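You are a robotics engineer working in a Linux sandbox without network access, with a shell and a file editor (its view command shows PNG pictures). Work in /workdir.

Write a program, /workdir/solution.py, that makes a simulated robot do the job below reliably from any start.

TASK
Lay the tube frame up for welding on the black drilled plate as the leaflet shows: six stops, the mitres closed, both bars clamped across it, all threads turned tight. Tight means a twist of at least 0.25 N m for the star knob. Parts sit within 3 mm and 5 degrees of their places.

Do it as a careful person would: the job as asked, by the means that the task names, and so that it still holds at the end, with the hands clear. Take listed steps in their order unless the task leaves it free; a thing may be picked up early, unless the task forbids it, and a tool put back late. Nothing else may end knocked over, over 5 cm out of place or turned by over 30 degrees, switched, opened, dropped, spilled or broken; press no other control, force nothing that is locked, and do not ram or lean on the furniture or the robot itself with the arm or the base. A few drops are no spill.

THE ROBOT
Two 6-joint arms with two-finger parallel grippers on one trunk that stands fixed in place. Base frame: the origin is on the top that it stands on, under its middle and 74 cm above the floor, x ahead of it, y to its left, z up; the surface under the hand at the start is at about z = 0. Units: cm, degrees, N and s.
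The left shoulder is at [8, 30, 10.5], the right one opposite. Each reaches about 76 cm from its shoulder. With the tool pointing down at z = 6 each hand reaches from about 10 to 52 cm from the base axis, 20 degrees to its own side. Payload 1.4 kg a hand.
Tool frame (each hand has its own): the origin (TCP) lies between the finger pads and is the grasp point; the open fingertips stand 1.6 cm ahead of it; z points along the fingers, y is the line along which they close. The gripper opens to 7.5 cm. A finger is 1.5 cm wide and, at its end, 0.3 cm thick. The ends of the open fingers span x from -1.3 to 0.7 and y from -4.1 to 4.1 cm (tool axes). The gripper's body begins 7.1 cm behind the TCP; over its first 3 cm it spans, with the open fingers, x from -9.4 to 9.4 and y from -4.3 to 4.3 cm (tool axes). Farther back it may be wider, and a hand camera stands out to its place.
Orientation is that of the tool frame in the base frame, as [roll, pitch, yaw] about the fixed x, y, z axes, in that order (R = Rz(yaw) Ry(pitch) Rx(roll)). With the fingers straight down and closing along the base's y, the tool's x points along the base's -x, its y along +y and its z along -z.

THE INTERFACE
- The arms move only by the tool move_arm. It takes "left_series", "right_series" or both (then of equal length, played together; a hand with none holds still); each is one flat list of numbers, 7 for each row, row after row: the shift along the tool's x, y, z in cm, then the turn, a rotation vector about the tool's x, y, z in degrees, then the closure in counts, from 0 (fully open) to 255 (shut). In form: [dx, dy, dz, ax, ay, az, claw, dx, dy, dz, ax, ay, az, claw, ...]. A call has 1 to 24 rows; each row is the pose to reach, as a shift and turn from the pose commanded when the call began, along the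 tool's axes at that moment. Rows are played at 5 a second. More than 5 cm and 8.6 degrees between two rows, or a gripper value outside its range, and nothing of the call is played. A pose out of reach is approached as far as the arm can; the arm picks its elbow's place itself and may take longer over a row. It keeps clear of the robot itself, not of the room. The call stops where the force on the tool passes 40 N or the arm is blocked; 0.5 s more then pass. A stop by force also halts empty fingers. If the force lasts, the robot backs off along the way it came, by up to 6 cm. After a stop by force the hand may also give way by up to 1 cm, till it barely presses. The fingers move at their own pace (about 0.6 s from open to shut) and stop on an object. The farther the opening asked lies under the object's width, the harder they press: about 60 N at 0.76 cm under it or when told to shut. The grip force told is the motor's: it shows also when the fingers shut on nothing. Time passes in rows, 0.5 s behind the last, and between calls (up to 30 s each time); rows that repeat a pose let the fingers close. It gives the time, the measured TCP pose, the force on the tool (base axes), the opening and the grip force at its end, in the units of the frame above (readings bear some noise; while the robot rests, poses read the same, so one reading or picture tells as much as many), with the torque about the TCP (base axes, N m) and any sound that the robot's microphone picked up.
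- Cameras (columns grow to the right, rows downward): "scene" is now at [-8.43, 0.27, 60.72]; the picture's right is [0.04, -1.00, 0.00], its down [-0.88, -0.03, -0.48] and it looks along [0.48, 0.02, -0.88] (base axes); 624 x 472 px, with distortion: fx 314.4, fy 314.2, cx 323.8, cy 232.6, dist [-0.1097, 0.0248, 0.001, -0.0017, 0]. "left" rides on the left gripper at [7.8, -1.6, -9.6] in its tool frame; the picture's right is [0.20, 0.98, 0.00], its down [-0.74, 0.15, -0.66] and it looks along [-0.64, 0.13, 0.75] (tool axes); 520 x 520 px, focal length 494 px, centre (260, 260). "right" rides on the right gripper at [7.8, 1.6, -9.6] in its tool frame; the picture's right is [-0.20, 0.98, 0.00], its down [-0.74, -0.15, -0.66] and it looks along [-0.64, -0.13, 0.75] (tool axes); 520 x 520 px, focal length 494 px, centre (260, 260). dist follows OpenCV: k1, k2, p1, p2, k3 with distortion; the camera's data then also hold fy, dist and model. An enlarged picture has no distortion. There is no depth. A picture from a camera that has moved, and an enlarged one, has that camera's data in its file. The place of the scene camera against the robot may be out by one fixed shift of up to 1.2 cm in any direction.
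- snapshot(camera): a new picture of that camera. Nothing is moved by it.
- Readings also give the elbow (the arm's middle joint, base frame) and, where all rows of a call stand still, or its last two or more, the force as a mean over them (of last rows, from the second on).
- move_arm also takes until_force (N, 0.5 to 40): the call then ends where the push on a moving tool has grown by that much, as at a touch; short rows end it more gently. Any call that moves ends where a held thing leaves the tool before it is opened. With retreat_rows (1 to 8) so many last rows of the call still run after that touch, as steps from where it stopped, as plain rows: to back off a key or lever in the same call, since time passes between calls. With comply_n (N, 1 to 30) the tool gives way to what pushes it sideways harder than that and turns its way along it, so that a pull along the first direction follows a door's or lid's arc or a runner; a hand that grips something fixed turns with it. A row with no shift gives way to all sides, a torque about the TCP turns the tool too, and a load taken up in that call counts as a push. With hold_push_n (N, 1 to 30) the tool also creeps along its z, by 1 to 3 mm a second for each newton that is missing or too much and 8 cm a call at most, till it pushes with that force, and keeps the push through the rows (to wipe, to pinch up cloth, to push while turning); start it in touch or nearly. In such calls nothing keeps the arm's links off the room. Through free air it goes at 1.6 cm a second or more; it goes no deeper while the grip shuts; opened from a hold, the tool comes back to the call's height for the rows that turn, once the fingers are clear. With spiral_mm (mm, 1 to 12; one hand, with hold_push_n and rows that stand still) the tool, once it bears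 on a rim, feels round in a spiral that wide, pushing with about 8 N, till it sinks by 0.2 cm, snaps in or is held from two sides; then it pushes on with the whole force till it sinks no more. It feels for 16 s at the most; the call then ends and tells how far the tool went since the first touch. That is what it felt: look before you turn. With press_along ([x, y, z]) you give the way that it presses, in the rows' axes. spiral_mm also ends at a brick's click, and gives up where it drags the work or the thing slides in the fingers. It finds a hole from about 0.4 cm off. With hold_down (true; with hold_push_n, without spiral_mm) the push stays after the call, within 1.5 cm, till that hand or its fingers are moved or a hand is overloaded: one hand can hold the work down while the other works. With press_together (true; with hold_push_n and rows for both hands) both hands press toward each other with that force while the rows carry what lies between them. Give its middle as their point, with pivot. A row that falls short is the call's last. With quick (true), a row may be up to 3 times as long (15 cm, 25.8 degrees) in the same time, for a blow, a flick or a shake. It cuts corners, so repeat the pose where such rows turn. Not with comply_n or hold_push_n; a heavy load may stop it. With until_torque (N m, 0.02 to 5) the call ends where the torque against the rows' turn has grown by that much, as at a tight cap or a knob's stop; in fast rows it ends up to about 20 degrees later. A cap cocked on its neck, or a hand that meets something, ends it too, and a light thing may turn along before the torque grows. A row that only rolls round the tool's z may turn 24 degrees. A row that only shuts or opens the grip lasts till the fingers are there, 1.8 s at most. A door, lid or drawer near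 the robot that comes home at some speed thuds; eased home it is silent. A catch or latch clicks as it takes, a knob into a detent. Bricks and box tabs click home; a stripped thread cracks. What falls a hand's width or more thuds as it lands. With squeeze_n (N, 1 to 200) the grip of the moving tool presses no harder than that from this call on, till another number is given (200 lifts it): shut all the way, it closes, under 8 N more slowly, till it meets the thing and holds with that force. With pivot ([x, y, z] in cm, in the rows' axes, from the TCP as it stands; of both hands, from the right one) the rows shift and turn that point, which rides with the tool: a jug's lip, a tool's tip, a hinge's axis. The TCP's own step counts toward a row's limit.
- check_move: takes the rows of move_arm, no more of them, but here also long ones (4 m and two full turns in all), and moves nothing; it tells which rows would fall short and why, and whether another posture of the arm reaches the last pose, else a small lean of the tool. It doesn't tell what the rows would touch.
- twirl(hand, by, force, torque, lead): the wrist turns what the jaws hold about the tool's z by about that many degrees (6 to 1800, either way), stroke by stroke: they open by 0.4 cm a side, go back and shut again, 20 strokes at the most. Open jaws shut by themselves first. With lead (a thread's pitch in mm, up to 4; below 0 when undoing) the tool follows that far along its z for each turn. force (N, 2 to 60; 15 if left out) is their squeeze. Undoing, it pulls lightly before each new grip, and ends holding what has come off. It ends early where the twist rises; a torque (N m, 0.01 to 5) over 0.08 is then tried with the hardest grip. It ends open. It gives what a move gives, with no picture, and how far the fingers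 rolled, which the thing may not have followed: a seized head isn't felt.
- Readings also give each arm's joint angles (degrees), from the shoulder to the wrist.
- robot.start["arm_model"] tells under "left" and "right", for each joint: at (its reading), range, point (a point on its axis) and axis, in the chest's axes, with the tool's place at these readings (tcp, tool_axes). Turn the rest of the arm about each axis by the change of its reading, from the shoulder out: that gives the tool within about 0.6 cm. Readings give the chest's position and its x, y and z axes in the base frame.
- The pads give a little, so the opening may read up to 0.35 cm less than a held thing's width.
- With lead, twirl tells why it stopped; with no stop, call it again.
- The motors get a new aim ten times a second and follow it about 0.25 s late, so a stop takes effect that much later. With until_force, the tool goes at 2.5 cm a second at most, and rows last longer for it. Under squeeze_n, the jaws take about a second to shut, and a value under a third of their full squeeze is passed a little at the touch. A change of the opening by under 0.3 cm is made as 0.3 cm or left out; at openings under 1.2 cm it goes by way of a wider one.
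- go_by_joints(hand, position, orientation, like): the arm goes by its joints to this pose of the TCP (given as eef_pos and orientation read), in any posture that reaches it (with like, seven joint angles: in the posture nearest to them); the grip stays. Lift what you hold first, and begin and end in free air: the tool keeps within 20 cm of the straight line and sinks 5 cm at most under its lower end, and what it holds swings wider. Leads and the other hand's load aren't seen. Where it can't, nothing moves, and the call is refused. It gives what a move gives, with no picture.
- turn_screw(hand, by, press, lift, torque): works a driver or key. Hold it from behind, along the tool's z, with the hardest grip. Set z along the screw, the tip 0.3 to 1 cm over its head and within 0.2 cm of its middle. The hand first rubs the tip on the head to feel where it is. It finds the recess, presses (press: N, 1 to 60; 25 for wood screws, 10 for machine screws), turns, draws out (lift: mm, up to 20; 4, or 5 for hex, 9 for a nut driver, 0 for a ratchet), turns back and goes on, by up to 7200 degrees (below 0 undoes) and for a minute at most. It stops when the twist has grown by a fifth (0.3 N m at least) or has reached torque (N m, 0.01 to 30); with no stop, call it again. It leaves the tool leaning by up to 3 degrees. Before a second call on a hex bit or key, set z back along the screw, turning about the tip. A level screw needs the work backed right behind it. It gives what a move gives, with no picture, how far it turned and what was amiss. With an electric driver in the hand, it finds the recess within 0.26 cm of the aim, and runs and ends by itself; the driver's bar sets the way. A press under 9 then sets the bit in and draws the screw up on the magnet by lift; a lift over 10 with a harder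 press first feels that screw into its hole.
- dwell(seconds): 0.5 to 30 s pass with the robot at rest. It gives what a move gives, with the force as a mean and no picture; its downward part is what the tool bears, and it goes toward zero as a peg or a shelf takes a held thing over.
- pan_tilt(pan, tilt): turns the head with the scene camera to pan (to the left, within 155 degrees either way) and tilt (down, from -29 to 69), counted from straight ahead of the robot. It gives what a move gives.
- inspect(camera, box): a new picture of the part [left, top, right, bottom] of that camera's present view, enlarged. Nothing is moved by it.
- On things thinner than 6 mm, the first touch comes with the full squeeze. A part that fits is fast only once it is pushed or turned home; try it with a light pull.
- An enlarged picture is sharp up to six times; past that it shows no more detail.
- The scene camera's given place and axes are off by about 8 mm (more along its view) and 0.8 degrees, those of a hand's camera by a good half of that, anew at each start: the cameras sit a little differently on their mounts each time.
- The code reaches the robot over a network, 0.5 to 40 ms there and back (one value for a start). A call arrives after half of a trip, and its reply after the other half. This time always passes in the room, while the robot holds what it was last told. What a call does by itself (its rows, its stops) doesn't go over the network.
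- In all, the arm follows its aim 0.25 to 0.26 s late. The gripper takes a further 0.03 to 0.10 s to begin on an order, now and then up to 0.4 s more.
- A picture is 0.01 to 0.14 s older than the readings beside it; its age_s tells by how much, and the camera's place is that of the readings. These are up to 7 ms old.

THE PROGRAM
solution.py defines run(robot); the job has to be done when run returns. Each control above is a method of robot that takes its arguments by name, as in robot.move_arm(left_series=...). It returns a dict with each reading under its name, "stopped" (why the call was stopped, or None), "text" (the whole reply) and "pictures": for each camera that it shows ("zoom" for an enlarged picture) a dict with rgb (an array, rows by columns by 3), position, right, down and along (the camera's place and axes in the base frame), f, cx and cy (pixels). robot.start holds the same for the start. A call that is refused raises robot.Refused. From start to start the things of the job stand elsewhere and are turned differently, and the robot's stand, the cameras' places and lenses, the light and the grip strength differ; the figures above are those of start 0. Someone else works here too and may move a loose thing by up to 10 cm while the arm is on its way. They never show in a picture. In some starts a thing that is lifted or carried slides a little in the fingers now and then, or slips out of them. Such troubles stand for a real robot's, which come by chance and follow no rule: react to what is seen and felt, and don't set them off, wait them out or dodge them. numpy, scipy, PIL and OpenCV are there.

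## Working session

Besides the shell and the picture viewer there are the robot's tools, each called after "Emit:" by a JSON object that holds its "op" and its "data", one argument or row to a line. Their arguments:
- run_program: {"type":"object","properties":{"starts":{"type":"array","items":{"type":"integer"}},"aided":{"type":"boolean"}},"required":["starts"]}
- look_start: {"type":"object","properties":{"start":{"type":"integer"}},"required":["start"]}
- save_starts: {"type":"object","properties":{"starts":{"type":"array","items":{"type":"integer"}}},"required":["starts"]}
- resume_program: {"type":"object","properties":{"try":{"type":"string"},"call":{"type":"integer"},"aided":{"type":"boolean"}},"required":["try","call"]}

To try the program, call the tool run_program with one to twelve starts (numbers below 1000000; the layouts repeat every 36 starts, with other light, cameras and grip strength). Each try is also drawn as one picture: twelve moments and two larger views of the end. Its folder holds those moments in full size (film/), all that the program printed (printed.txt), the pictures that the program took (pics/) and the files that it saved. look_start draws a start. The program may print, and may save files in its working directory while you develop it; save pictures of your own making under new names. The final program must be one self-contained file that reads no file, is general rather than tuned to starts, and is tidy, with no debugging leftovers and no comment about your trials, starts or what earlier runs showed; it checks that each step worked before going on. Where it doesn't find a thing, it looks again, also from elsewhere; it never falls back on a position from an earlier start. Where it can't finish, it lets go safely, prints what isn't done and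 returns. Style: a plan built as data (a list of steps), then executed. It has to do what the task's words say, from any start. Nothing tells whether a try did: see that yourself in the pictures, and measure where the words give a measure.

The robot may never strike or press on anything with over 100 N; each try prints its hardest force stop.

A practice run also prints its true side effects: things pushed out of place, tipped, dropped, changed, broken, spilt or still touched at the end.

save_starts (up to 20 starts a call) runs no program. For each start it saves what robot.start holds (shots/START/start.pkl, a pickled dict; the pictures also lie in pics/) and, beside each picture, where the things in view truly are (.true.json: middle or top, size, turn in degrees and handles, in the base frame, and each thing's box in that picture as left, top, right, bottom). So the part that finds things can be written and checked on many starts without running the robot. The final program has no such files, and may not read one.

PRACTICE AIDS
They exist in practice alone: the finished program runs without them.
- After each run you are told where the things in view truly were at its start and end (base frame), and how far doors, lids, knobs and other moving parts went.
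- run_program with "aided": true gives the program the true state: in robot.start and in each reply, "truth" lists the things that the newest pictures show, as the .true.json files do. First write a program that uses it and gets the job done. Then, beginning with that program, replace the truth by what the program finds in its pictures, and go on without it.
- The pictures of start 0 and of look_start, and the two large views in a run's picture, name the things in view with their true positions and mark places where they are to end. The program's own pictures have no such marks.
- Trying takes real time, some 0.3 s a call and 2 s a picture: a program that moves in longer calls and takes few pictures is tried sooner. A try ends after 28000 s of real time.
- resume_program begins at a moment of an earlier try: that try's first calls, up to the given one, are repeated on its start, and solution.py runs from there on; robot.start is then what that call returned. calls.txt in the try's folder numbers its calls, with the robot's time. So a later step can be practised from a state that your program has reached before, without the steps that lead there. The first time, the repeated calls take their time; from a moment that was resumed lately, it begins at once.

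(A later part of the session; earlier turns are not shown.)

```bash
cd /workdir/dev; cat parts/a_geom.py parts/b_view.py parts/c_plate.py
```

```text
import math
import re
from contextlib import suppress
from dataclasses import dataclass
from functools import cached_property, lru_cache, partial, reduce
from itertools import product

import cv2
import numpy as np
from scipy.optimize import linear_sum_assignment
from scipy.sparse.csgraph import dijkstra
from scipy.spatial import ConvexHull
from scipy.spatial.transform import Rotation

# ---------------------------------------------------------------- geometry

X, Y, Z = np.eye(3)


def norm(vector):
    return float(np.linalg.norm(vector))


def unit(vector):
    return vector / (np.linalg.norm(vector, axis=-1, keepdims=True) + 1e-12)


def wrap(angle, period=360.0):
    return (angle + period / 2) % period - period / 2


def heading(vector):
    return np.degrees(np.arctan2(vector[..., 1], vector[..., 0]))


def angle_between(first, second):
    return np.degrees(np.arccos(np.clip((unit(first) * unit(second)).sum(-1), -1, 1)))


def turn(vector):
    """Rotation matrix of a rotation vector in degrees."""
    return cv2.Rodrigues(np.radians(np.asarray(vector, float)))[0]


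def turn_vector(matrix):
    vectors = Rotation.from_matrix(matrix[..., :3, :3].reshape(-1, 3, 3)).as_rotvec()
    return np.degrees(vectors).reshape(matrix.shape[:-2] + (3,))


def turn_onto(first, second):
    """Shortest rotation that takes one direction onto another."""
    axis = np.cross(first, second)
    return turn(unit(axis if norm(axis) > 1e-9 else np.cross(first, (0.6, 0.8, 0))) * angle_between(first, second))


def pose(position=(0, 0, 0), rotation=None):
    result = np.eye(4)
    result[:3, 3] = position
    if rotation is not None:
        result[:3, :3] = rotation
    return result


def hinge(axis, angles, position=(0, 0, 0)):
    """Poses that are turned about x, y or z (axis 0, 1 or 2) by each of the angles."""
    angles = np.radians(angles)
    result = np.tile(pose(position), angles.shape + (1, 1))
    a, b = (axis + 1) % 3, (axis + 2) % 3
    result[..., a, a] = result[..., b, b] = np.cos(angles)
    result[..., b, a] = np.sin(angles)
    result[..., a, b] = -np.sin(angles)
    return result


def flat_pose(x, y, z, yaw):
    return hinge(2, yaw, (x, y, z))


def inverse(frame):
    return np.linalg.inv(frame)


def apply(frame, points):
    return np.asarray(points, float) @ frame[:3, :3].T + frame[:3, 3]


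def nudge(step):
    """Small motion from three shifts (cm) and three turns (degrees)."""
    return pose(step[:3], turn(step[3:6]))


def nudge_about(pivot, step):
    return pivot @ nudge(step) @ inverse(pivot)


def step_of(motion):
    return np.concatenate([motion[..., :3, 3], turn_vector(motion)], -1)


def shifted(frame, shift):
    return pose(shift) @ frame


def between(first, second, share):
    return first @ nudge(step_of(inverse(first) @ second) * share)


def gap(first, second):
    """Distance (cm) and angle (degrees) between two poses."""
    step = step_of(inverse(first) @ second)
    return norm(step[:3]), norm(step[3:])


def ring(radius, z, count):
    angles = np.arange(count) * 2 * np.pi / count
    return np.stack([radius * np.cos(angles), radius * np.sin(angles), np.full(count, float(z))], 1)


def solve(residual, start, spread, scale, rounds=6):
    """Robust Gauss-Newton fit of parameters that are believed within spread of zero; also gives their certainty."""
    value, spread = np.array(start, float), np.asarray(spread, float)
    for _ in range(rounds):
        error = residual(value)
        slope = np.stack([(residual(value + 1e-3 * axis) - error) / 1e-3 for axis in np.eye(len(value))], 1)
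        weight = 1 / (scale ** 2 + error ** 2) / (1 + (error / (3 * scale)) ** 2)
        certainty = slope.T @ (slope * weight[:, None]) + np.diag(spread ** -2.0)
        step = np.linalg.solve(certainty, slope.T @ (weight * error) + value / spread ** 2)
        value -= step
        if np.abs(step).max() < 1e-3:
            break
    return value, certainty


# ---------------------------------------------------------------- solids
# A solid is convex and is kept as its outward planes; a slab is given by its eight corners.


def slab(xs, ys, zs, top_xs=None, top_ys=None):
    """Corners of a box, whose face at the second z may have other spans."""
    spans = ((xs, ys), (top_xs or xs, top_ys or ys))
    return np.array([[[(x, y, z) for x in span[0]] for y in span[1]] for z, span in zip(zs, spans)], float)


def skin_of(corners, spacing):
    """Points all over a slab's faces."""
    counts = [math.ceil(np.linalg.norm(np.diff(corners, axis=k), axis=3).max() / spacing) + 1 for k in range(3)]
    shares = [np.stack([1 - share, share], 1) for share in (np.linspace(0, 1, count) for count in counts)]
    outer = np.ones(counts, bool)
    outer[1:-1, 1:-1, 1:-1] = False
    return np.einsum("ia,jb,kc,abcd->ijkd", *shares, corners)[outer]


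def solid(corners):
    return np.unique(ConvexHull(np.reshape(corners, (-1, 3))).equations.round(5), axis=0)


def post(radius, low, high):
    return solid([ring(radius * 1.035, z, 12) for z in (low, high)])


def moved(planes, frame):
    return planes @ inverse(frame)


def distance_to(solids, points):
    """Distance of each point from the nearest solid, negative inside; a little short near corners and far off."""
    flat = np.reshape(points, (-1, 3)).T.astype(np.float32)
    nearest = np.full(flat.shape[1], 99.0, np.float32)
    for planes in solids:
        planes = planes.astype(np.float32)
        few = planes if len(planes) < 10 else planes[[*planes[:, :3].argmax(0), *planes[:, :3].argmin(0)]]
        distance = (few[:, :3] @ flat + few[:, 3:]).max(0)
        if few is not planes:
            close = distance < np.minimum(nearest, 5)
            distance[close] = (planes[:, :3] @ flat[:, close] + planes[:, 3:]).max(0)
        nearest = np.minimum(nearest, distance)
    return nearest.reshape(np.shape(points)[:-1])


def in_batches(function, rows, size):
    """The function's results for all the rows, worked out for so many at a time to spare memory."""
    return np.concatenate([function(rows[first:first + size]) for first in range(0, len(rows), size)])


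def screened(solids, points, eye, margin):
    """Which points lie behind a solid, grown by margin, as seen from the eye."""
    hidden, columns = np.zeros(len(points), bool), np.vstack([np.transpose(points), np.ones(len(points))])
    for planes in solids:
        start, end = planes @ columns - margin, planes[:, :3] @ eye + planes[:, 3] - margin
        near = np.flatnonzero((start[end > 0] <= 0).all(0))
        if len(near):
            rate = end[:, None] - start[:, near]
            cross = -start[:, near] / np.where(np.abs(rate) < 1e-9, 1e-9, rate)
            first, last = np.where(rate <= -1e-9, cross, 0).max(0), np.where(rate > -1e-9, cross, 1).min(0)
            hidden[near] |= first.clip(0) < last.clip(None, 1)
    return hidden


# ---------------------------------------------------------------- kinematics
# Joints: pan, shoulder, elbow, wrist, swing, roll, counted alike on both arms.

SIDES = {"left": 1, "right": -1}
ARM_FOOT = np.array([6.0, 30.0, 0.0])
SHOULDER = np.array([2.0, 0.0, 10.5])
UPPER_ARM = np.array([0.0, 0.0, 26.4])
FOREARM = np.array([24.5, 0.0, 6.0])
WRIST = np.array([0.0, 0.0, -7.4])
HAND = np.array([-4.4, 0.0, -16.63])
FINGERS_DOWN = np.diag([-1.0, 1.0, -1.0])
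JOINT_AXES = (2, 1, 1, 1, 0, 2)
JOINT_ZERO = (0, 0, 90, 90, 0, 0)
JOINT_LOW = np.array([-148.0, -88.0, 20.0, -88.0, -88.0, -118.0])
JOINT_HIGH = np.array([148.0, 118.0, 175.0, 88.0, 88.0, 118.0])
LINK_MASSES = [(1, 1.47, (0, 0, 13)), (2, 0.98, (12, 0, 5)), (3, 0.47, (0, 0, -5)), (4, 0.4, (0, 0, 0)),
               (5, 0.8, (0.5, 0, -5))]
LINK_SLABS = [slab((-4, 5), (-4, 4), (0, 13.5)),
              slab((-3.5, 3.5), (-3.5, 3.5), (-3, 29.5), None, (-5, 5)),
              slab((-3.5, 27), (-3.7, 3.7), (2, 9.5)),
              slab((-3.5, 9.5), (-3.5, 3.5), (-11, 3.5), (-3.5, 4))]
GRAVITY = -9.81 * Z
FINGER_TIP = 1.6
FULL_OPENING = 7.5


def arm_foot(side):
    return ARM_FOOT * (1, SIDES[side], 1)


def links(side, q):
    """Frames of the six joints and of the tool."""
    frames = [np.eye(4)]
    for k, offset in enumerate((arm_foot(side), SHOULDER, UPPER_ARM, FOREARM, WRIST, 0 * Z)):
        frames.append(frames[-1] @ hinge(JOINT_AXES[k], np.asarray(q)[..., k] - JOINT_ZERO[k], offset))
    return frames[1:] + [frames[-1] @ pose(HAND, FINGERS_DOWN)]


def forward(side, q):
    return links(side, q)[-1]


def joints_for(side, tool):
    """Joint angles for tool poses, elbow up; not a number where the arm is too short."""
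    hand = tool @ inverse(pose(HAND, FINGERS_DOWN))
    centre = hand[..., :3, 3] - arm_foot(side)
    pan = heading(centre)
    local = hinge(2, -pan) @ hand
    pitch = np.arctan2(local[..., 0, 2], local[..., 2, 2])
    swing = -np.arcsin(np.clip(local[..., 1, 2], -1, 1))
    roll = np.arctan2(local[..., 1, 0], local[..., 1, 1])
    out = np.hypot(centre[..., 0], centre[..., 1]) - WRIST[2] * np.sin(pitch) - SHOULDER[0]
    up = centre[..., 2] - WRIST[2] * np.cos(pitch) - SHOULDER[2]
    upper, fore = norm(UPPER_ARM), norm(FOREARM)
    cosine = (out * out + up * up - upper * upper - fore * fore) / (2 * upper * fore)
    bend = np.arccos(np.where(np.abs(cosine) > 1, np.nan, cosine))
    shoulder = np.arctan2(out, up) - np.arctan2(fore * np.sin(bend), upper + fore * cosine)
    elbow = bend + math.atan2(FOREARM[2], FOREARM[0])
    return np.degrees(np.stack([np.radians(pan), shoulder, elbow, pitch + np.pi - shoulder - elbow, swing, roll], -1))


def joint_room(q):
    """Degrees left to the nearest joint limit."""
    return np.nan_to_num(np.minimum(q - JOINT_LOW, JOINT_HIGH - q).min(-1), nan=-90.0)


def torques_of(frames, link, centre, force):
    """Torques (N m) that a force on a point of one link puts on the joints."""
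    point = (frames[link][..., :3, :3] @ np.asarray(centre, float)[..., None])[..., 0] + frames[link][..., :3, 3]
    return np.stack([(np.cross(point - frame[..., :3, 3], force) * frame[..., :3, axis]).sum(-1) * (k <= link) / 100
                     for k, (frame, axis) in enumerate(zip(frames, JOINT_AXES))], -1)


def joint_loads(side, q, load):
    """Torques from the arm's weight and from a load: a point in the tool frame and the force on it."""
    frames = links(side, q)
    return (sum(torques_of(frames, link, centre, mass * GRAVITY) for link, mass, centre in LINK_MASSES)
            + torques_of(frames, 6, load[..., :3], load[..., 3:]))


def tool_pose(position, yaw, lean=0.0):
    """Fingers down, the hand camera looking toward yaw, the fingertips leaning that way."""
    return pose(position, turn(Z * yaw) @ turn(Y * -lean) @ FINGERS_DOWN)


def hand_slabs(opening):
    """The two fingers, the rails, the motor and the camera, in the tool frame."""
    inner = opening / 2
    rails = max(4.3, inner + 2.4)
    return [slab((-0.5, 0.7), (s * inner, s * (inner + 0.35)), (FINGER_TIP, -4.3),
                 (-9.4, 0.7), (s * inner, s * (inner + 2.0))) for s in (-1, 1)] + [
        slab((-9.4, 0.7), (-rails, rails), (-8.5, -4.3)),
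        slab((-7.4, -1.4), (-3, 3), (-20, -8.5)),
        slab((-1.4, 9.6), (-3, 3), (-12.6, -9.2))]

# ---------------------------------------------------------------- pictures


class View:
    """A picture; frame is its camera's pose in the frame worked in, screens are solids that may hide things."""

    def __init__(self, picture):
        self.rgb = np.asarray(picture["rgb"], np.uint8)
        self.height, self.width = self.rgb.shape[:2]
        self.focal = np.array([picture["f"], picture.get("fy", picture["f"])], float)
        self.centre = np.array([picture["cx"], picture["cy"]], float) - 0.5
        self.lens = np.array(picture.get("dist", np.zeros(5)), float)
        axes = np.array([picture["right"], picture["down"], picture["along"]], float).T
        self.told = pose(picture["position"], Rotation.from_matrix(axes).as_matrix())
        self.frame = self.told
        self.screens = []

    @cached_property
    def colour(self):
        return cv2.GaussianBlur(self.rgb.astype(np.float32), (0, 0), 0.8)

    @cached_property
    def grey(self):
        return self.colour.mean(2)

    @cached_property
    def shade(self):
        return cv2.log(self.colour + 25)

    @cached_property
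    def table(self):
        """A small picture of the colour that the bare table has, or would have, all over the view."""
        pixels = level_grid((0, 0), (self.width, self.height), 0, 100 / self.width)[..., :2].swapaxes(0, 1)
        points, colours = self.on_level(pixels, 0), sample(self.colour, pixels)
        red, green, blue = np.moveaxis(np.log(colours + 3), -1, 0)
        tan = (np.abs(points[..., :2]) < (34, 56)).all(-1) & ~on_plate(self.on_level(pixels, PLATE_TOP), 2)
        tan &= (red - blue > 0.15) & (red - green < 0.3) & (red > 3.5)
        if tan.mean() < 0.02:
            return np.full_like(colours, (150, 130, 97))
        tan &= red - blue > np.median((red - blue)[tan]) - 0.1
        sums, counts = (cv2.GaussianBlur(np.float32(layer), (0, 0), 5) for layer in (colours * tan[..., None], tan))
        return (sums + 0.03 * np.median(colours[tan], 0)) / (counts[..., None] + 0.03)

    def likeness(self, measure, pixels):
        """How well the pixels agree with a colour, which is measured against the table's."""
        return measure(sample(self.colour, pixels), sample(self.table, pixels * 100 / self.width))

    def project(self, points, frame=None):
        frame = self.frame if frame is None else frame
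        local = (np.asarray(points, float) - frame[:3, 3]) @ frame[:3, :3]
        flat = local[..., :2] / np.maximum(local[..., 2:], 1e-3)
        if self.lens.any():
            k1, k2, p1, p2, _ = self.lens
            x, y = flat[..., 0], flat[..., 1]
            r2 = np.minimum(x * x + y * y, 2.5)
            scale = 1 + k1 * r2 + k2 * r2 * r2
            flat = np.stack([x * scale + 2 * p1 * x * y + p2 * (r2 + 2 * x * x),
                             y * scale + 2 * p2 * x * y + p1 * (r2 + 2 * y * y)], -1)
        return flat * self.focal + self.centre

    def rays(self, pixels):
        flat = (np.asarray(pixels, float) - self.centre) / self.focal
        if self.lens.any():
            flat = cv2.undistortPoints(flat.reshape(-1, 1, 2), np.eye(3), self.lens).reshape(flat.shape)
        return unit(np.concatenate([flat, np.ones_like(flat[..., :1])], -1) @ self.frame[:3, :3].T)

    def on_level(self, pixels, z):
        """Where the pixels' rays meet the height z."""
        rays, eye = self.rays(pixels), self.frame[:3, 3]
        return eye + rays * (z - eye[2]) / np.minimum(rays[..., 2:], -1e-3)

    def holds(self, pixels, border=2):
        return ((pixels >= border) & (pixels < (self.width - border, self.height - border))).all(-1)

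    def shows(self, points, border=3):
        ahead = (points - self.frame[:3, 3]) @ self.frame[:3, 2] > 2
        return ahead & self.holds(self.project(points), border) & ~screened(self.screens, points, self.frame[:3, 3], 0.15)

    def scale_at(self, point):
        """Pixels to the centimetre."""
        return self.focal[0] / max((point - self.frame[:3, 3]) @ self.frame[:3, 2], 1.0)


def stitch(wide, tiles, zoom):
    """One large picture, along the wide picture's axes, from enlarged ones of the same camera, lit like it."""
    focal, low = wide.focal[0] * zoom, np.array([-1.25, -0.85])
    size = tuple(int(2 * focal * -edge) for edge in low)
    canvas = np.full(size[::-1] + (3,), 255, np.uint8)
    lens = np.array([[focal, 0, -low[0] * focal], [0, focal, -low[1] * focal], [0, 0, 1]])
    for tile in tiles:
        own = np.array([[tile.focal[0], 0, tile.centre[0]], [0, tile.focal[1], tile.centre[1]], [0, 0, 1]])
        warp = lens @ wide.told[:3, :3].T @ tile.told[:3, :3] @ np.linalg.inv(own)
        inside = cv2.warpPerspective(np.full(tile.rgb.shape[:2], 255, np.uint8), warp, size) == 255
        pixels = level_grid((0, 0), (tile.width, tile.height), 0, 1 / 12)[..., :2].reshape(-1, 2)
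        same = wide.project(tile.frame[:3, 3] + tile.rays(pixels), tile.frame @ inverse(tile.told) @ wide.told)
        gain = np.median((sample(wide.colour, same) + 1) / (sample(tile.colour, pixels) + 1), 0)
        canvas[inside] = cv2.warpPerspective(np.clip(tile.rgb * gain, 0, 255), warp, size)[inside]
    right, down, along, position = wide.told[:3].T
    return View(dict(rgb=canvas, f=focal, cx=lens[0, 2] + 0.5, cy=lens[1, 2] + 0.5,
                     right=right, down=down, along=along, position=position))


def ramp(values, low, high):
    return np.clip((values - low) / (high - low), 0, 1)


def sample(image, pixels):
    pixels = np.clip(np.asarray(pixels, np.float32), -9999, 9999)
    shape = pixels.shape[:-1]
    rows = pixels.reshape(shape[0], -1, 2)
    values = cv2.remap(image, rows, None, cv2.INTER_LINEAR, borderMode=cv2.BORDER_REPLICATE)
    return values.reshape(shape + image.shape[2:])


def level_grid(low, high, z, density):
    xs, ys = (np.arange(low[k], high[k], 1 / density) for k in range(2))
    return np.stack(np.broadcast_arrays(xs[:, None], ys[None, :], float(z)), -1)


def disc(radius):
    span = np.arange(-math.ceil(radius), math.ceil(radius) + 1)
    return np.clip(radius + 0.5 - np.hypot(span[:, None], span[None, :]), 0, 1).astype(np.float32)


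def find_edges(image, pixels, normals, reach, rising=0, floor=1.0):
    """Offset along each normal of the best edge within reach, and whether there is one.

    rising: 1 where the picture must grow along the normal, -1 where it must fall, 0 for any change.
    """
    steps = np.arange(-reach - 1.0, reach + 1.01, 0.5)
    profile = sample(image, pixels[:, None] + normals[:, None] * steps[:, None])
    slope = (profile[:, 4:] - profile[:, :-4]) / 2
    if slope.ndim == 3:
        slope = np.linalg.norm(slope, axis=2) / math.sqrt(slope.shape[2])
    else:
        rising = np.broadcast_to(rising, len(pixels))[:, None]
        slope = np.where(rising == 0, np.abs(slope), slope * rising)
    steps = steps[2:-2]
    peak = (slope[:, 1:-1] >= slope[:, :-2]) & (slope[:, 1:-1] > slope[:, 2:])
    best = (peak * slope[:, 1:-1] * (1 - 0.5 * (steps[1:-1] / reach) ** 2)).argmax(1) + 1
    row = np.arange(len(pixels))
    before, top, after = slope[row, best - 1], slope[row, best], slope[row, best + 1]
    offset = steps[best] + 0.25 * np.clip((before - after) / np.minimum(before - 2 * top + after, -1e-6), -2, 2)
    return offset, peak[row, best - 1] & (top > floor)


def normals_of(pixels, ahead, inside):
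    """Unit normals of an outline at pixels, which runs on toward ahead; they point away from inside."""
    normals = unit(ahead - pixels)[:, ::-1] * (1, -1)
    return normals * np.sign(((pixels - inside) * normals).sum(1, keepdims=True) + 1e-9)


# ---------------------------------------------------------------- the plate
# Plate frame: origin on the table under the plate's middle, y along its long side.

PLATE_TOP = 4.5
PLATE_HALF = np.array([12.5, 17.5])
STUD_TOP = 9.5
PITCH = 5.0
HOLE_RADIUS = 0.8
STUDS = [(0.0, -5.0), (0.0, 5.0)]
HOLES = np.array([(PITCH * i, PITCH * j, PLATE_TOP) for i in range(-2, 3) for j in range(-3, 4)
                  if (PITCH * i, PITCH * j) not in STUDS])


def rough_plate(view):
    """Pose of the plate in the view's frame, from the grid of dark holes, and how well it shows."""
    density, low = 3.0, np.array([5.0, -75.0])
    pixels = view.project(level_grid(low, (65, 75), PLATE_TOP, density))
    shade = np.log(sample(view.grey, pixels) + 6)
    inner = cv2.filter2D(shade, -1, disc(0.5 * density) / disc(0.5 * density).sum())
    around = [np.roll(inner, np.round(step[:2]).astype(int), (0, 1)) for step in ring(1.6 * density, 0, 8)]
    holes = np.clip(np.sort(around, 0)[1] - inner, 0, 0.6) * view.holds(pixels)
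    holes = cv2.GaussianBlur(holes.astype(np.float32), (0, 0), 1.0)
    best = (0.0, None)
    for yaw in np.arange(-24, 24.1, 1.0):
        steps = np.round(apply(flat_pose(0, 0, 0, yaw), HOLES)[:, :2] * density).astype(int)
        votes = sum(np.roll(holes, -step, (0, 1)) for step in steps) / len(steps)
        cell = np.unravel_index(votes.argmax(), votes.shape)
        if votes[cell] > best[0]:
            best = (float(votes[cell]), flat_pose(*(low + np.array(cell) / density), 0, yaw))
    return best[1], best[0]


def dark_spots(view):
    """Middles of the round black spots that could be holes; the view's frame is the plate's."""
    size = int(min(view.scale_at(view.on_level(np.array([view.width / 2, view.height * 0.2]), PLATE_TOP)), 45) * 2.2) | 1
    smooth = cv2.GaussianBlur(view.grey, (0, 0), max(0.6, size / 60))
    ground = cv2.morphologyEx(smooth, cv2.MORPH_CLOSE, np.ones((size, size), np.uint8))
    spots = []
    for share in (0.3, 0.45, 0.6):
        mask = (smooth < share * np.minimum(ground, 110)).astype(np.uint8)
        for outline in cv2.findContours(mask, cv2.RETR_LIST, cv2.CHAIN_APPROX_NONE)[0]:
            outline = outline[:, 0].astype(float)
            if len(outline) < 10 or not view.holds(outline, 1).all():
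                continue
            flat = view.on_level(outline, PLATE_TOP)[:, :2].astype(np.float32)
            middle, sides, _ = cv2.fitEllipse(flat * 100)
            sides = np.array(sides) / 100
            fill = cv2.contourArea(flat) / (np.pi / 4 * sides.prod() + 1e-9)
            if 1.0 < sides.min() and sides.max() < 2.3 and sides.max() < 1.5 * sides.min() and abs(fill - 1) < 0.08:
                pixel = view.project(np.append(np.array(middle) / 100, PLATE_TOP))
                if all(norm(pixel - other) > 5 for other in spots):
                    spots.append(pixel)
    return np.array(spots).reshape(-1, 2)


def match_holes(view, anchor, spread, empty):
    """Camera pose that lays the hole grid on the dark spots; it turns about the anchor point."""
    spots = dark_spots(view)
    if len(spots) < 3:
        return None
    pivot, first = pose(anchor), view.frame

    def camera(step):
        return pivot @ nudge(step) @ inverse(pivot) @ first

    seen = view.on_level(spots, PLATE_TOP)
    ground = np.median(sample(view.colour, view.project((seen[:, None] + ring(1.5, 0, 6)).reshape(-1, 3))), 0)
    order = np.argsort(np.linalg.norm(seen - anchor, axis=1))
    starts = [np.zeros(3)]
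    for point in seen[order[:3]]:
        starts += [hole - point for hole in empty if norm(hole - point) < 1.5 + 3 * spread[0]]
    best = (0.0, None)
    for shift in starts:
        step = np.append(shift, (0, 0, 0))
        for count, gate in ((3, 1.6), (5, 1.4), (8, 1.0), (40, 0.7), (40, 0.3)):
            view.frame = camera(step)
            apart = np.linalg.norm(view.on_level(spots[order[:count]], PLATE_TOP)[:, None] - empty, axis=2)
            close = apart.min(1) < gate
            pixels, holes = spots[order[:count]][close], empty[apart.argmin(1)][close]
            if len(holes):
                step, _ = solve(lambda s: (view.project(holes, camera(s)) - pixels).ravel(), step, spread, 4 * gate, 4)
        expected = view.project(empty, camera(step))
        bright = view.holds(expected) & (sample(view.colour, expected)[:, 0] > 1.4 * ground[0])
        score = len(holes) - bright.sum() - 0.1 * ((step / spread) ** 2).sum()
        if len(holes) >= 3 and score > best[0]:
            best = (score, camera(step))
    view.frame = first
    return best[1]


def fit_holes(view, anchor, spread, empty=HOLES, rough=True):
    """Moves the view's camera so that the rims of the holes fit; gives the count of holes that bear it out."""
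    first, pivot = view.frame, pose(anchor)
    matched = match_holes(view, anchor, spread, empty) if rough else first
    if matched is None:
        return 0
    change = inverse(pivot) @ matched @ inverse(first) @ pivot
    step = np.append(change[:3, 3], turn_vector(change))

    def camera(s):
        return pivot @ nudge(s) @ inverse(pivot) @ first

    rim = ring(HOLE_RADIUS, 0, 20)
    points = (empty[:, None] + rim).reshape(-1, 3)
    ahead = (empty[:, None] + rim + 0.01 * np.cross(Z, rim)).reshape(-1, 3)
    middles = np.repeat(empty, len(rim), 0)
    facing = -unit(points - matched[:3, 3])[:, 2] > 0.3
    step = np.append(step, 0.0)
    for reach, scale in ((5, 1.5), (3, 0.6), (2, 0.4)):
        frame = camera(step[:6])
        pixels = view.project(points, frame)
        normals = normals_of(pixels, view.project(ahead, frame), view.project(middles, frame))
        offset, found = find_edges(view.grey, pixels, normals, reach, 1, 2.0)
        dark, light = (sample(view.grey, pixels + normals * (offset[:, None] + d)) for d in (-2.5, 2.5))
        found &= view.holds(pixels, reach + 3) & facing & (dark < 0.6 * light)
        found &= np.repeat(found.reshape(len(empty), -1).mean(1) > 0.45, len(rim))
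        if found.sum() < 30:
            return 0
        target, normal, used = (pixels + normals * offset[:, None])[found], normals[found], points[found]

        def residual(s):
            return ((view.project(used, camera(s[:6])) - target) * normal).sum(1) + s[6]

        step, view.certainty = solve(residual, step, np.append(spread, 0.5), scale)
    good = np.zeros(len(points), bool)
    good[found] = np.abs(residual(step)) < 0.9
    view.frame, view.misfit = camera(step[:6]), float(np.median(np.abs(residual(step))))
    view.bias = step[6]
    return int((good.reshape(len(empty), -1).mean(1) > 0.5).sum())
```

```bash
cd /workdir/dev; cat parts/d_shapes.py parts/e_find.py
```

```text
# ---------------------------------------------------------------- the parts
# A part's frame has its origin under its middle; tubes and bars run along x, a tube's long side faces -y.


class Kind:
    """A shape made of outlines stacked along z, with the colour that gives it away."""

    def __init__(self, name, outlines, tiers, mass, likeness, coloured, marked=()):
        self.name, self.mass, self.likeness = name, mass, likeness
        outlines = np.array(outlines, float)
        self.size = np.ptp(outlines, axis=(0, 1))
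        self.middle = Z * self.size[2] / 2
        self.oblong = self.size[0] > 1.3 * self.size[1]
        self.tiers = [solid(outlines[first:last + 1]) for first, last in tiers]
        following = np.roll(outlines, -1, 1)
        faces = unit(np.cross(following[:-1] - outlines[:-1], outlines[1:] - outlines[:-1]))
        faces = np.concatenate([[0 * faces[0] - Z], faces, [0 * faces[0] + Z]])
        edges, paint = [], []
        for level, corner in np.ndindex(outlines.shape[:2]):
            start = outlines[level, corner]
            lines = [(following[level, corner], faces[level, corner], faces[level + 1, corner], level in marked)]
            if level + 1 < len(outlines):
                lines.append((outlines[level + 1, corner], faces[level + 1, corner - 1], faces[level + 1, corner], False))
            for end, one, other, always in lines:
                count = int(np.clip(round(norm(end - start) / 0.3), 1, 32))
                edges += [[*start + (end - start) * (k + 0.5) / count, *unit(end - start), *one, *other, always]
                          for k in range(count)]
            if level + 1 in coloured:
                other = outlines[level + 1, corner] if level + 1 < len(outlines) else start * (0.95, 0, 1)
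                along = following[level, corner] - start
                count = max(1, round(norm(along) / 0.8))
                paint += [[*(start + other) / 2 + along * (k + 0.5) / count, *faces[level + 1, corner]] for k in range(count)]
        self.edges, self.paint = np.array(edges), np.array(paint)
        self.skin = self.edges[np.unique((self.edges[:, :3] / 0.8).round(), axis=0, return_index=True)[1], :3]

    def outline(self, eye):
        """Points and directions of the edges that show from the eye, in the part's frame."""
        sight = unit(eye - self.edges[:, :3])
        one, other = ((sight * self.edges[:, k:k + 3]).sum(1) for k in (6, 9))
        shown = (one * other < 0) | (self.edges[:, 12] > 0) & (np.maximum(one, other) > 0.05)
        edges = self.edges[shown & (np.abs((sight * self.edges[:, 3:6]).sum(1)) < 0.97)]
        edges = edges[~screened(self.tiers, edges[:, :3], eye, -0.08)]
        return edges[:, :3], edges[:, 3:6]

    def painted(self, eye):
        """Points of the telling colour that face the eye."""
        return self.paint[(unit(eye - self.paint[:, :3]) * self.paint[:, 3:]).sum(1) > 0.25, :3]


def tints(colours, table):
    """Logarithms of red over green, green over blue and brightness, each against the table's."""
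    red, green, blue = np.moveaxis(np.log((colours + 4) / (table + 4)), -1, 0)
    return red - green, green - blue, (red + green + blue) / 3


def red_likeness(colours, table):
    warm, yellow, _ = tints(colours, table)
    return ramp(warm, 0.15, 0.55) * ramp(yellow - 0.4 * warm, 0.1, -0.1)


def orange_likeness(colours, table):
    warm, yellow, _ = tints(colours, table)
    return ramp(warm, 0.1, 0.25) * ramp(yellow - 0.1 * warm, -0.2, -0.05)


def black_likeness(colours, table):
    warm, yellow, light = tints(colours, table)
    return ramp(light, -0.35, -0.8) * ramp(np.abs(warm + yellow + 0.3), 0.6, 0.35)


def steel_likeness(colours, table):
    warm, yellow, light = tints(colours, table)
    grey = ramp(warm + yellow, -0.04, -0.13) * ramp(warm + yellow, -0.7, -0.55) * ramp(light, -0.85, -0.6)
    return np.maximum(grey, ramp(reduce(np.minimum, np.moveaxis(colours, -1, 0)), 215, 235))


def blue_likeness(colours, table):
    warm, yellow, _ = tints(colours, table)
    return ramp(warm + yellow, -0.55, -0.75)


def tube_outlines(length):
    half = length / 2
    return [[(-half, -1.25, z), (half, -1.25, z), (half - 2.5, 1.25, z), (2.5 - half, 1.25, z)] for z in (0, 2.5)]


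def box_outlines(length, width, height):
    return [[(x * length / 2, y * width / 2, z) for x, y in ((-1, -1), (1, -1), (1, 1), (-1, 1))] for z in (0, height)]


def knob_outlines():
    lobes = np.cos(7 * np.arange(56) * 2 * np.pi / 56)[:, None]
    return [ring(radius, z, 56) * (1 + depth * lobes * (1, 1, 0))
            for radius, depth, z in ((1.05, 0, 0), (1.05, 0, 1.5), (1.84, 0.085, 1.55), (1.84, 0.085, 2.75), (1.6, 0.085, 3))]


PIN_SHANK = 2.2
PIN_PROFILE = ((0.66, 0), (0.78, 0.12), (0.78, 2.18), (1.2, 2.2), (1.2, 4.2), (1.2, 4.8), (1.2, 5.15), (0.95, 5.4))
PIN = Kind("stop pin", [ring(radius, z, 28) for radius, z in PIN_PROFILE], ((0, 2), (3, 7)), 0.14,
           red_likeness, coloured=(5,), marked=(4, 5, 7))
LONG_TUBE = Kind("long tube", tube_outlines(27.4), ((0, 1),), 0.37, steel_likeness, (2,), (1,))
SHORT_TUBE = Kind("short tube", tube_outlines(17.4), ((0, 1),), 0.22, steel_likeness, (2,), (1,))
BAR = Kind("clamp bar", box_outlines(16.8, 2.6, 1.4), ((0, 1),), 0.2, orange_likeness, (2,), (1,))
BLOCK = Kind("blue block", box_outlines(15, 9.4, 2.7), ((0, 1),), 0, blue_likeness, (2,), (1,))
KNOB = Kind("star knob", knob_outlines(), ((0, 1), (2, 4)), 0.03, black_likeness, coloured=(5,))
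BAR_HOLE = ring(0.55, 1.4, 24)
BAR.edges = np.vstack([BAR.edges, np.hstack([BAR_HOLE, unit(np.cross(Z, BAR_HOLE)), np.tile([*Z, *Z, 1], (24, 1))])])
KIT = {PIN: 6, LONG_TUBE: 2, SHORT_TUBE: 2, BAR: 2, KNOB: 2}


@dataclass(eq=False)
class Part:
    kind: Kind
    frame: np.ndarray
    support: float = 0.0
    colour: float = 0.0
    seen: float = 0.0
    ends: float = 1.0

    @property
    def middle(self):
        return apply(self.frame, self.kind.middle)

    @property
    def solids(self):
        return [moved(tier, self.frame) for tier in self.kind.tiers]

    @property
    def tilt(self):
        return angle_between(self.frame[:3, 2], Z)

    @property
    def merit(self):
        return self.support * min(1.0, self.colour + 0.2) * self.seen ** 0.2 * (0.5 + 0.5 * self.ends)


def spins_of(part):
    """The part as it is, and a star knob also turned by a third and two thirds of a lobe."""
    return [Part(part.kind, part.frame @ hinge(2, spin)) for spin in ((0, 17, 34) if part.kind is KNOB else (0,))]


def visible_edges(part, view):
    """Edge points that the view should show (in the part's frame), their pixels and normals, and their share of all."""
    points, directions = part.kind.outline(apply(inverse(part.frame), view.frame[:3, 3]))
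    shown = view.shows(apply(part.frame, points))
    pixels, ahead = (view.project(apply(part.frame, points[shown] + step * directions[shown])) for step in (0, 0.01))
    return points[shown], pixels, unit(ahead - pixels)[:, ::-1] * (1, -1), shown.sum() / max(len(shown), 1)


def visible_paint(part, view):
    points = apply(part.frame, part.kind.painted(apply(inverse(part.frame), view.frame[:3, 3])))
    return view.project(points[view.shows(points)])


def judge(part, views):
    """Notes how much of the part is in view, and how well its edges, its ends and its colour bear it out."""
    hits, places, colours, shares = [], [], [], []
    for view in views:
        points, pixels, normals, share = visible_edges(part, view)
        shares.append(share)
        if len(pixels) > 8:
            scale = view.scale_at(part.middle)
            offset, found = find_edges(view.shade, pixels, normals, 2.0 + scale / 20, 0, 0.012)
            hits += list(found & (np.abs(offset) < 0.7 + scale / 24))
            places += list(np.where(np.abs(points[:, 1]) < 1.2, points[:, 0], 0))
            paint = visible_paint(part, view)
            colours += list(view.likeness(part.kind.likeness, paint)) if len(paint) else []
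    part.support, part.colour, part.seen = np.mean(hits or 0), (sum(colours) + 0.25) / (len(colours) + 0.5), max(shares)
    if part.kind.oblong:
        ends = [np.array(hits)[sign * np.array(places) > 3] for sign in (-1, 1)]
        part.ends = np.mean([end.mean() if len(end) > 3 else 0.5 for end in ends])
    return part


def slide_part(part, view, window, normal=Z):
    """The part shifted, by up to window and square to normal, to where its edges and colour show best."""
    _, pixels, normals, _ = visible_edges(part, view)
    paint = visible_paint(part, view)
    if len(pixels) < 10:
        return part
    scale = view.scale_at(part.middle)
    stride = max(1.0, scale / 12)
    steps = np.arange(-math.ceil(window * scale / stride), math.ceil(window * scale / stride) + 1) * stride
    shifts = np.stack(np.meshgrid(steps, steps), -1).reshape(-1, 2)
    keep = np.linspace(0, len(pixels) - 1, min(len(pixels), 70)).astype(int)
    spots, across = pixels[keep, None] + shifts, normals[keep, None] * stride * 0.8
    change = reduce(np.maximum, cv2.split(cv2.absdiff(sample(view.shade, spots + across), sample(view.shade, spots - across))))
    score = (change / (change + 0.1)).mean(0) - 0.03 * (shifts ** 2).sum(1) / steps[-1] ** 2
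    if len(paint):
        score += 0.4 * view.likeness(part.kind.likeness, paint[::len(paint) // 16 + 1, None] + shifts).mean(0)
    top = apply(part.frame, Z * part.kind.size[2] * 0.8)
    eye, ray = view.frame[:3, 3], view.rays(view.project(top) + shifts[score.argmax()])
    return Part(part.kind, shifted(part.frame, eye + ray * ((top - eye) @ normal) / (ray @ normal) - top))


def fit_part(part, views, spread, pivot=None, reaches=(0.3, 0.15, 0.08)):
    """The part moved so that its edges fit; spread tells how far it may shift and turn in the pivot's axes."""
    pivot = pose(part.frame[:3, 3]) if pivot is None else pivot
    step = np.zeros(6)
    for reach in reaches:
        trial, found = Part(part.kind, nudge_about(pivot, step) @ part.frame), []
        for view in views:
            points, pixels, normals, _ = visible_edges(trial, view)
            if len(points) > 8:
                offset, good = find_edges(view.shade, pixels, normals, max(2.0, reach * view.scale_at(trial.middle)), 0, 0.01)
                found.append((view, points[good], (pixels + normals * offset[:, None])[good], normals[good]))
        if not found:
            break

        def residual(value):
            frame = nudge_about(pivot, value) @ part.frame
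            return np.concatenate([((view.project(apply(frame, points)) - target) * normals).sum(1)
                                   for view, points, target, normals in found])

        step, _ = solve(residual, step, spread, 0.3 + 4 * reach, 3)
    return judge(Part(part.kind, nudge_about(pivot, step) @ part.frame), views)


# ---------------------------------------------------------------- finding things

ZONE_LOW, ZONE_HIGH = np.array([-42.0, -63.0]), np.array([40.0, 63.0])
LEAFLET_HALF = 21.1
LEAFLET_RISE = np.array([13.6, 0.0, 26.4])


def peaks_of(score, floor, apart, most):
    """Cells of the highest scores over floor, some way apart."""
    top = (score > floor) & (score >= cv2.dilate(score, np.ones((2 * apart + 1,) * 2, np.uint8)))
    cells = np.argwhere(top)
    return cells[np.argsort(-score[top])[:most]]


def on_plate(points, margin=0.0):
    return (np.abs(np.asarray(points)[..., :2]) < PLATE_HALF + margin).all(-1)


def flat_guesses(kind, view, level):
    """Poses where a patch of the size and colour of the kind's top lies at that level."""
    density = 2.5
    low, high = (ZONE_LOW, ZONE_HIGH) if level == 0 else (-PLATE_HALF - 8, PLATE_HALF + 8)
    grid = level_grid(low, high, level + kind.size[2], density)
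    shown = view.shows(grid.reshape(-1, 3)).reshape(grid.shape[:2])
    colour = view.likeness(steel_likeness if kind is PIN else kind.likeness, view.project(grid)) * shown
    layers = np.dstack([colour, shown]).astype(np.float32)
    along, across = kind.size[0] / 2 - 0.4, kind.size[1] / 2 - 0.3
    cells = level_grid((-along - across - 2,) * 2, (along + across + 2,) * 2, 0, density)
    cells -= cells[len(cells) // 2, len(cells) // 2]
    best, turned = np.zeros(shown.shape, np.float32), np.zeros(shown.shape)
    for yaw in np.arange(0, 180, 3.0) if kind.oblong else [0.0]:
        local = np.abs(cells @ turn(Z * yaw))
        outside = np.maximum(local[..., 0] - along, local[..., 1] - across)
        inner, outer = (cv2.filter2D(layers, -1, (zone / zone.sum()).astype(np.float32))
                        for zone in (outside < 0, (outside > 0.7) & (outside < 1.6)))
        score = inner[..., 0] / np.maximum(inner[..., 1], 0.6) - 0.7 * (outer[..., 0] + 0.1) / (outer[..., 1] + 0.1)
        turned[score > best] = yaw
        best = np.maximum(best, score)
    spins = (0, 17, 34) if kind is KNOB else (0, 180) if kind in (LONG_TUBE, SHORT_TUBE) else (0,)
    return [flat_pose(*grid[tuple(cell)][:2], level, turned[tuple(cell)] + spin)
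            for cell in peaks_of(best, 0.2, 3, 16) if on_plate(grid[tuple(cell)]) == (level > 0) for spin in spins]


def red_spots(view):
    """Pixels of the red patches that could be a pin's ring; a long patch may be two."""
    red = in_batches(lambda rows: red_likeness(rows, view.table.mean((0, 1))).astype(np.float32), view.colour, 100)
    red = cv2.GaussianBlur(red, (0, 0), 1.0)
    _, labels, stats, middles = cv2.connectedComponentsWithStats(cv2.dilate((red > 0.25).astype(np.uint8), np.ones((3, 3))))
    points = view.on_level(middles, 4.5)
    points = np.where(on_plate(points, 1)[:, None], view.on_level(middles, PLATE_TOP + 1.5), points)
    scales = np.array([view.scale_at(point) for point in points])
    areas = stats[:, cv2.CC_STAT_AREA] / scales ** 2
    inside = ((points[:, :2] > ZONE_LOW) & (points[:, :2] < ZONE_HIGH)).all(1)
    spots = []
    for label in np.flatnonzero(inside & (areas > 0.12) & (areas < 9) & view.shows(points)):
        spreads, axes = np.linalg.eigh(np.cov(np.nonzero(labels == label)[::-1]))
        steps = (-1, 1) if spreads[1] > scales[label] ** 2 else (0,)
        spots += [middles[label] + step * math.sqrt(spreads[1]) * axes[:, 1] for step in steps]
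    return spots


def stands(pin):
    """Whether a pin at the height of the holes is in one."""
    return abs(pin.frame[2, 3] - PLATE_TOP + PIN_SHANK) > 1 or np.linalg.norm((HOLES - pin.frame[:3, 3])[:, :2], axis=1).min() < 0.35


def pin_at(pixel, view):
    """The pin, standing, leaning or lying, that best explains a red patch."""
    levels = [0.0] + [PLATE_TOP, PLATE_TOP - PIN_SHANK] * bool(on_plate(view.on_level(pixel, PLATE_TOP + 2), 2))

    def attempt(level, tilt, toward):
        rotation = turn(Z * toward) @ turn(Y * tilt)
        foot = level + (1.2 if tilt == 90 else 0.7 * math.sin(math.radians(tilt)))
        band = view.on_level(pixel, foot + 4.5 * rotation[2, 2])
        part = slide_part(Part(PIN, pose(band - 4.5 * rotation[:, 2], rotation)), view, 1.5)
        swing = (0.1, 0.1, 0.1) if tilt == 0 else (0.1, 0.1, 12) if tilt == 90 else (12, 12, 0.1)
        return fit_part(part, [view], (0.5, 0.5, 0.05, *swing), pose(part.middle) if tilt == 90 else None)

    best = max(filter(stands, (attempt(level, 0, 0) for level in levels)), key=lambda part: part.merit)
    if best.support < 0.75:
        others = [attempt(level, tilt, toward) for level in levels[:2] for tilt, count in ((20, 8), (45, 8), (90, 18))
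                  for toward in np.arange(count) * 360 / count]
        best = max([best] + others, key=lambda part: part.merit - 0.07 * (part.tilt > 3))
    return best


def overlap(first, second):
    """Whether two parts would take up the same room."""
    core = apply(first.frame, first.kind.middle + np.outer(np.linspace(-0.3, 0.3, 7), first.kind.size * (1, 0, 0)))
    return distance_to(second.solids, core).min() < 0.3


def alike(first, second):
    return first.kind is second.kind and norm(first.middle - second.middle) < 1


def clash(first, second, view):
    """Whether two parts would take up the same room, or are one part seen at two distances."""
    tops = [view.project(apply(part.frame, 1.7 * part.kind.middle)) for part in (first, second)]
    twins = first.kind is second.kind and norm(tops[0] - tops[1]) < view.scale_at(first.middle)
    return twins or overlap(first, second) or overlap(second, first)


def part_at(kind, frame, view):
    """The part of this kind, lying flat, that fits best near a guessed frame."""
    part = Part(kind, frame)
    for window, reaches in ((1.6, (0.45, 0.3)), (2.4 * kind.oblong, (0.3, 0.15, 0.08))):
        part = slide_part(part, view, window) if window else part
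        part = fit_part(part, [view], (0.5, 0.5, 0.03, 0.1, 0.1, 12), reaches=reaches)
    return part


def sized(part, view):
    """A tube that shows one end only may be of the other length; gives the one that fits clearly better."""
    if part.kind not in (LONG_TUBE, SHORT_TUBE) or part.ends > 0.9:
        return part
    other = SHORT_TUBE if part.kind is LONG_TUBE else LONG_TUBE
    rivals = [fit_part(Part(other, part.frame @ pose(sign * (other.size - part.kind.size) / 2)), [view], (0.5, 0.2, 0.03, 0.1, 0.1, 2))
              for sign in (-1, 1)]
    trace("sized", part, part.ends, *[(round(r.support, 2), round(float(r.colour), 2), round(r.ends, 2)) for r in rivals])
    return max([part] + rivals, key=lambda tube: tube.support * tube.colour * (1 + tube.ends) + 0.3 * (tube is part))


def surest(found, known, view):
    """The best of all that clash, the surest first."""
    kept = []
    for part in sorted(found, key=lambda part: -part.merit):
        if not any(clash(part, other, view) for other in [*known, *kept]):
            kept.append(part)
    return kept


def find_parts(view, kinds, known):
    """Parts of these kinds that the view shows besides the known ones."""
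    found = []
    if PIN in kinds:
        taken = [view.project(apply(part.frame, 4.5 * Z)) for part in known if part.kind is PIN]
        found += [pin_at(pixel, view) for pixel in red_spots(view)
                  if all(norm(pixel - other) > 1.5 * view.scale_at(view.on_level(pixel, 4.5)) for other in taken)]
    found += [part_at(kind, frame, view) for kind in kinds for level in (0.0, PLATE_TOP) for frame in flat_guesses(kind, view, level)
              if not any(overlap(Part(kind, frame), part) for part in known)]
    found += [part_at(part.kind, part.frame @ hinge(2, spin), view) for part in surest(found, known, view)
              if part.kind.oblong and part.merit < 0.65 and part.colour > 0.6 for spin in (-8, -4, 4, 8)]
    return [sized(part, view) for part in surest(found, known, view)
            if part.merit > (0.3 if part.kind in (BAR, BLOCK) and part.colour > 0.85 else 0.6 if part.kind is KNOB else 0.45)]


def find_leaflet(view):
    """Solid of the leaflet's stand, from where its lower corners part from the table."""
    rise = unit(LEAFLET_RISE)
    border = [(Y * y, -rise) for y in np.linspace(-20, 20, 15)]
    border += [(Y * sign * LEAFLET_HALF + rise * up, Y * sign) for sign in (-1, 1) for up in np.linspace(0.7, 9, 8)]
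    inner, outer = (np.array([point + way * step for point, way in border]) for step in (-0.4, 0.4))
    places = level_grid((12, -16), (28, 16), 0, 2.5).reshape(-1, 1, 3)
    best = (-1.0, None)
    for yaw in np.arange(-24, 24.1, 1.5):
        paper, beside = (view.likeness(steel_likeness, view.project(places + points @ turn(Z * -yaw))) for points in (inner, outer))
        score = (paper * (1 - beside)).mean(1)
        if score.max() > best[0]:
            best = (score.max(), flat_pose(*places[score.argmax(), 0], yaw))
    stand = slab((-0.3, 19.5), (-LEAFLET_HALF - 0.3, LEAFLET_HALF + 0.3), (0, 27), (LEAFLET_RISE[0] - 0.3, 19.5))
    return moved(solid(stand), best[1])


def plate_solids():
    return [solid(slab((-12.5, 12.5), (-17.5, 17.5), (0, PLATE_TOP))), solid(slab((-1.6, 1.6), (-20, 20), (0, 1.0))),
            *(moved(post(0.5, PLATE_TOP, STUD_TOP), pose((*stud, 0))) for stud in STUDS)]


def stand_solids(base):
    """The plates under the arms, and the head's foot and mast."""
    pieces = [slab((-4, 4), (-10, 10), (0, 0.5)) + arm_foot(side) for side in SIDES]
    pieces += [[ring(5.5, 0, 12), ring(4.2, 9, 12)], [ring(2.8, 8, 12), ring(2.8, 55, 12) - 14 * X]]
    return [moved(solid(corners), base) for corners in pieces]


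def base_from(view):
    """The robot's base frame in the plate's, from a scene view whose camera has been fitted."""
    yaw = heading((view.frame @ inverse(view.told))[:, 0])
    return flat_pose(*(view.frame[:3, 3] - turn(Z * yaw) @ view.told[:3, 3])[:2], 0, yaw)
```

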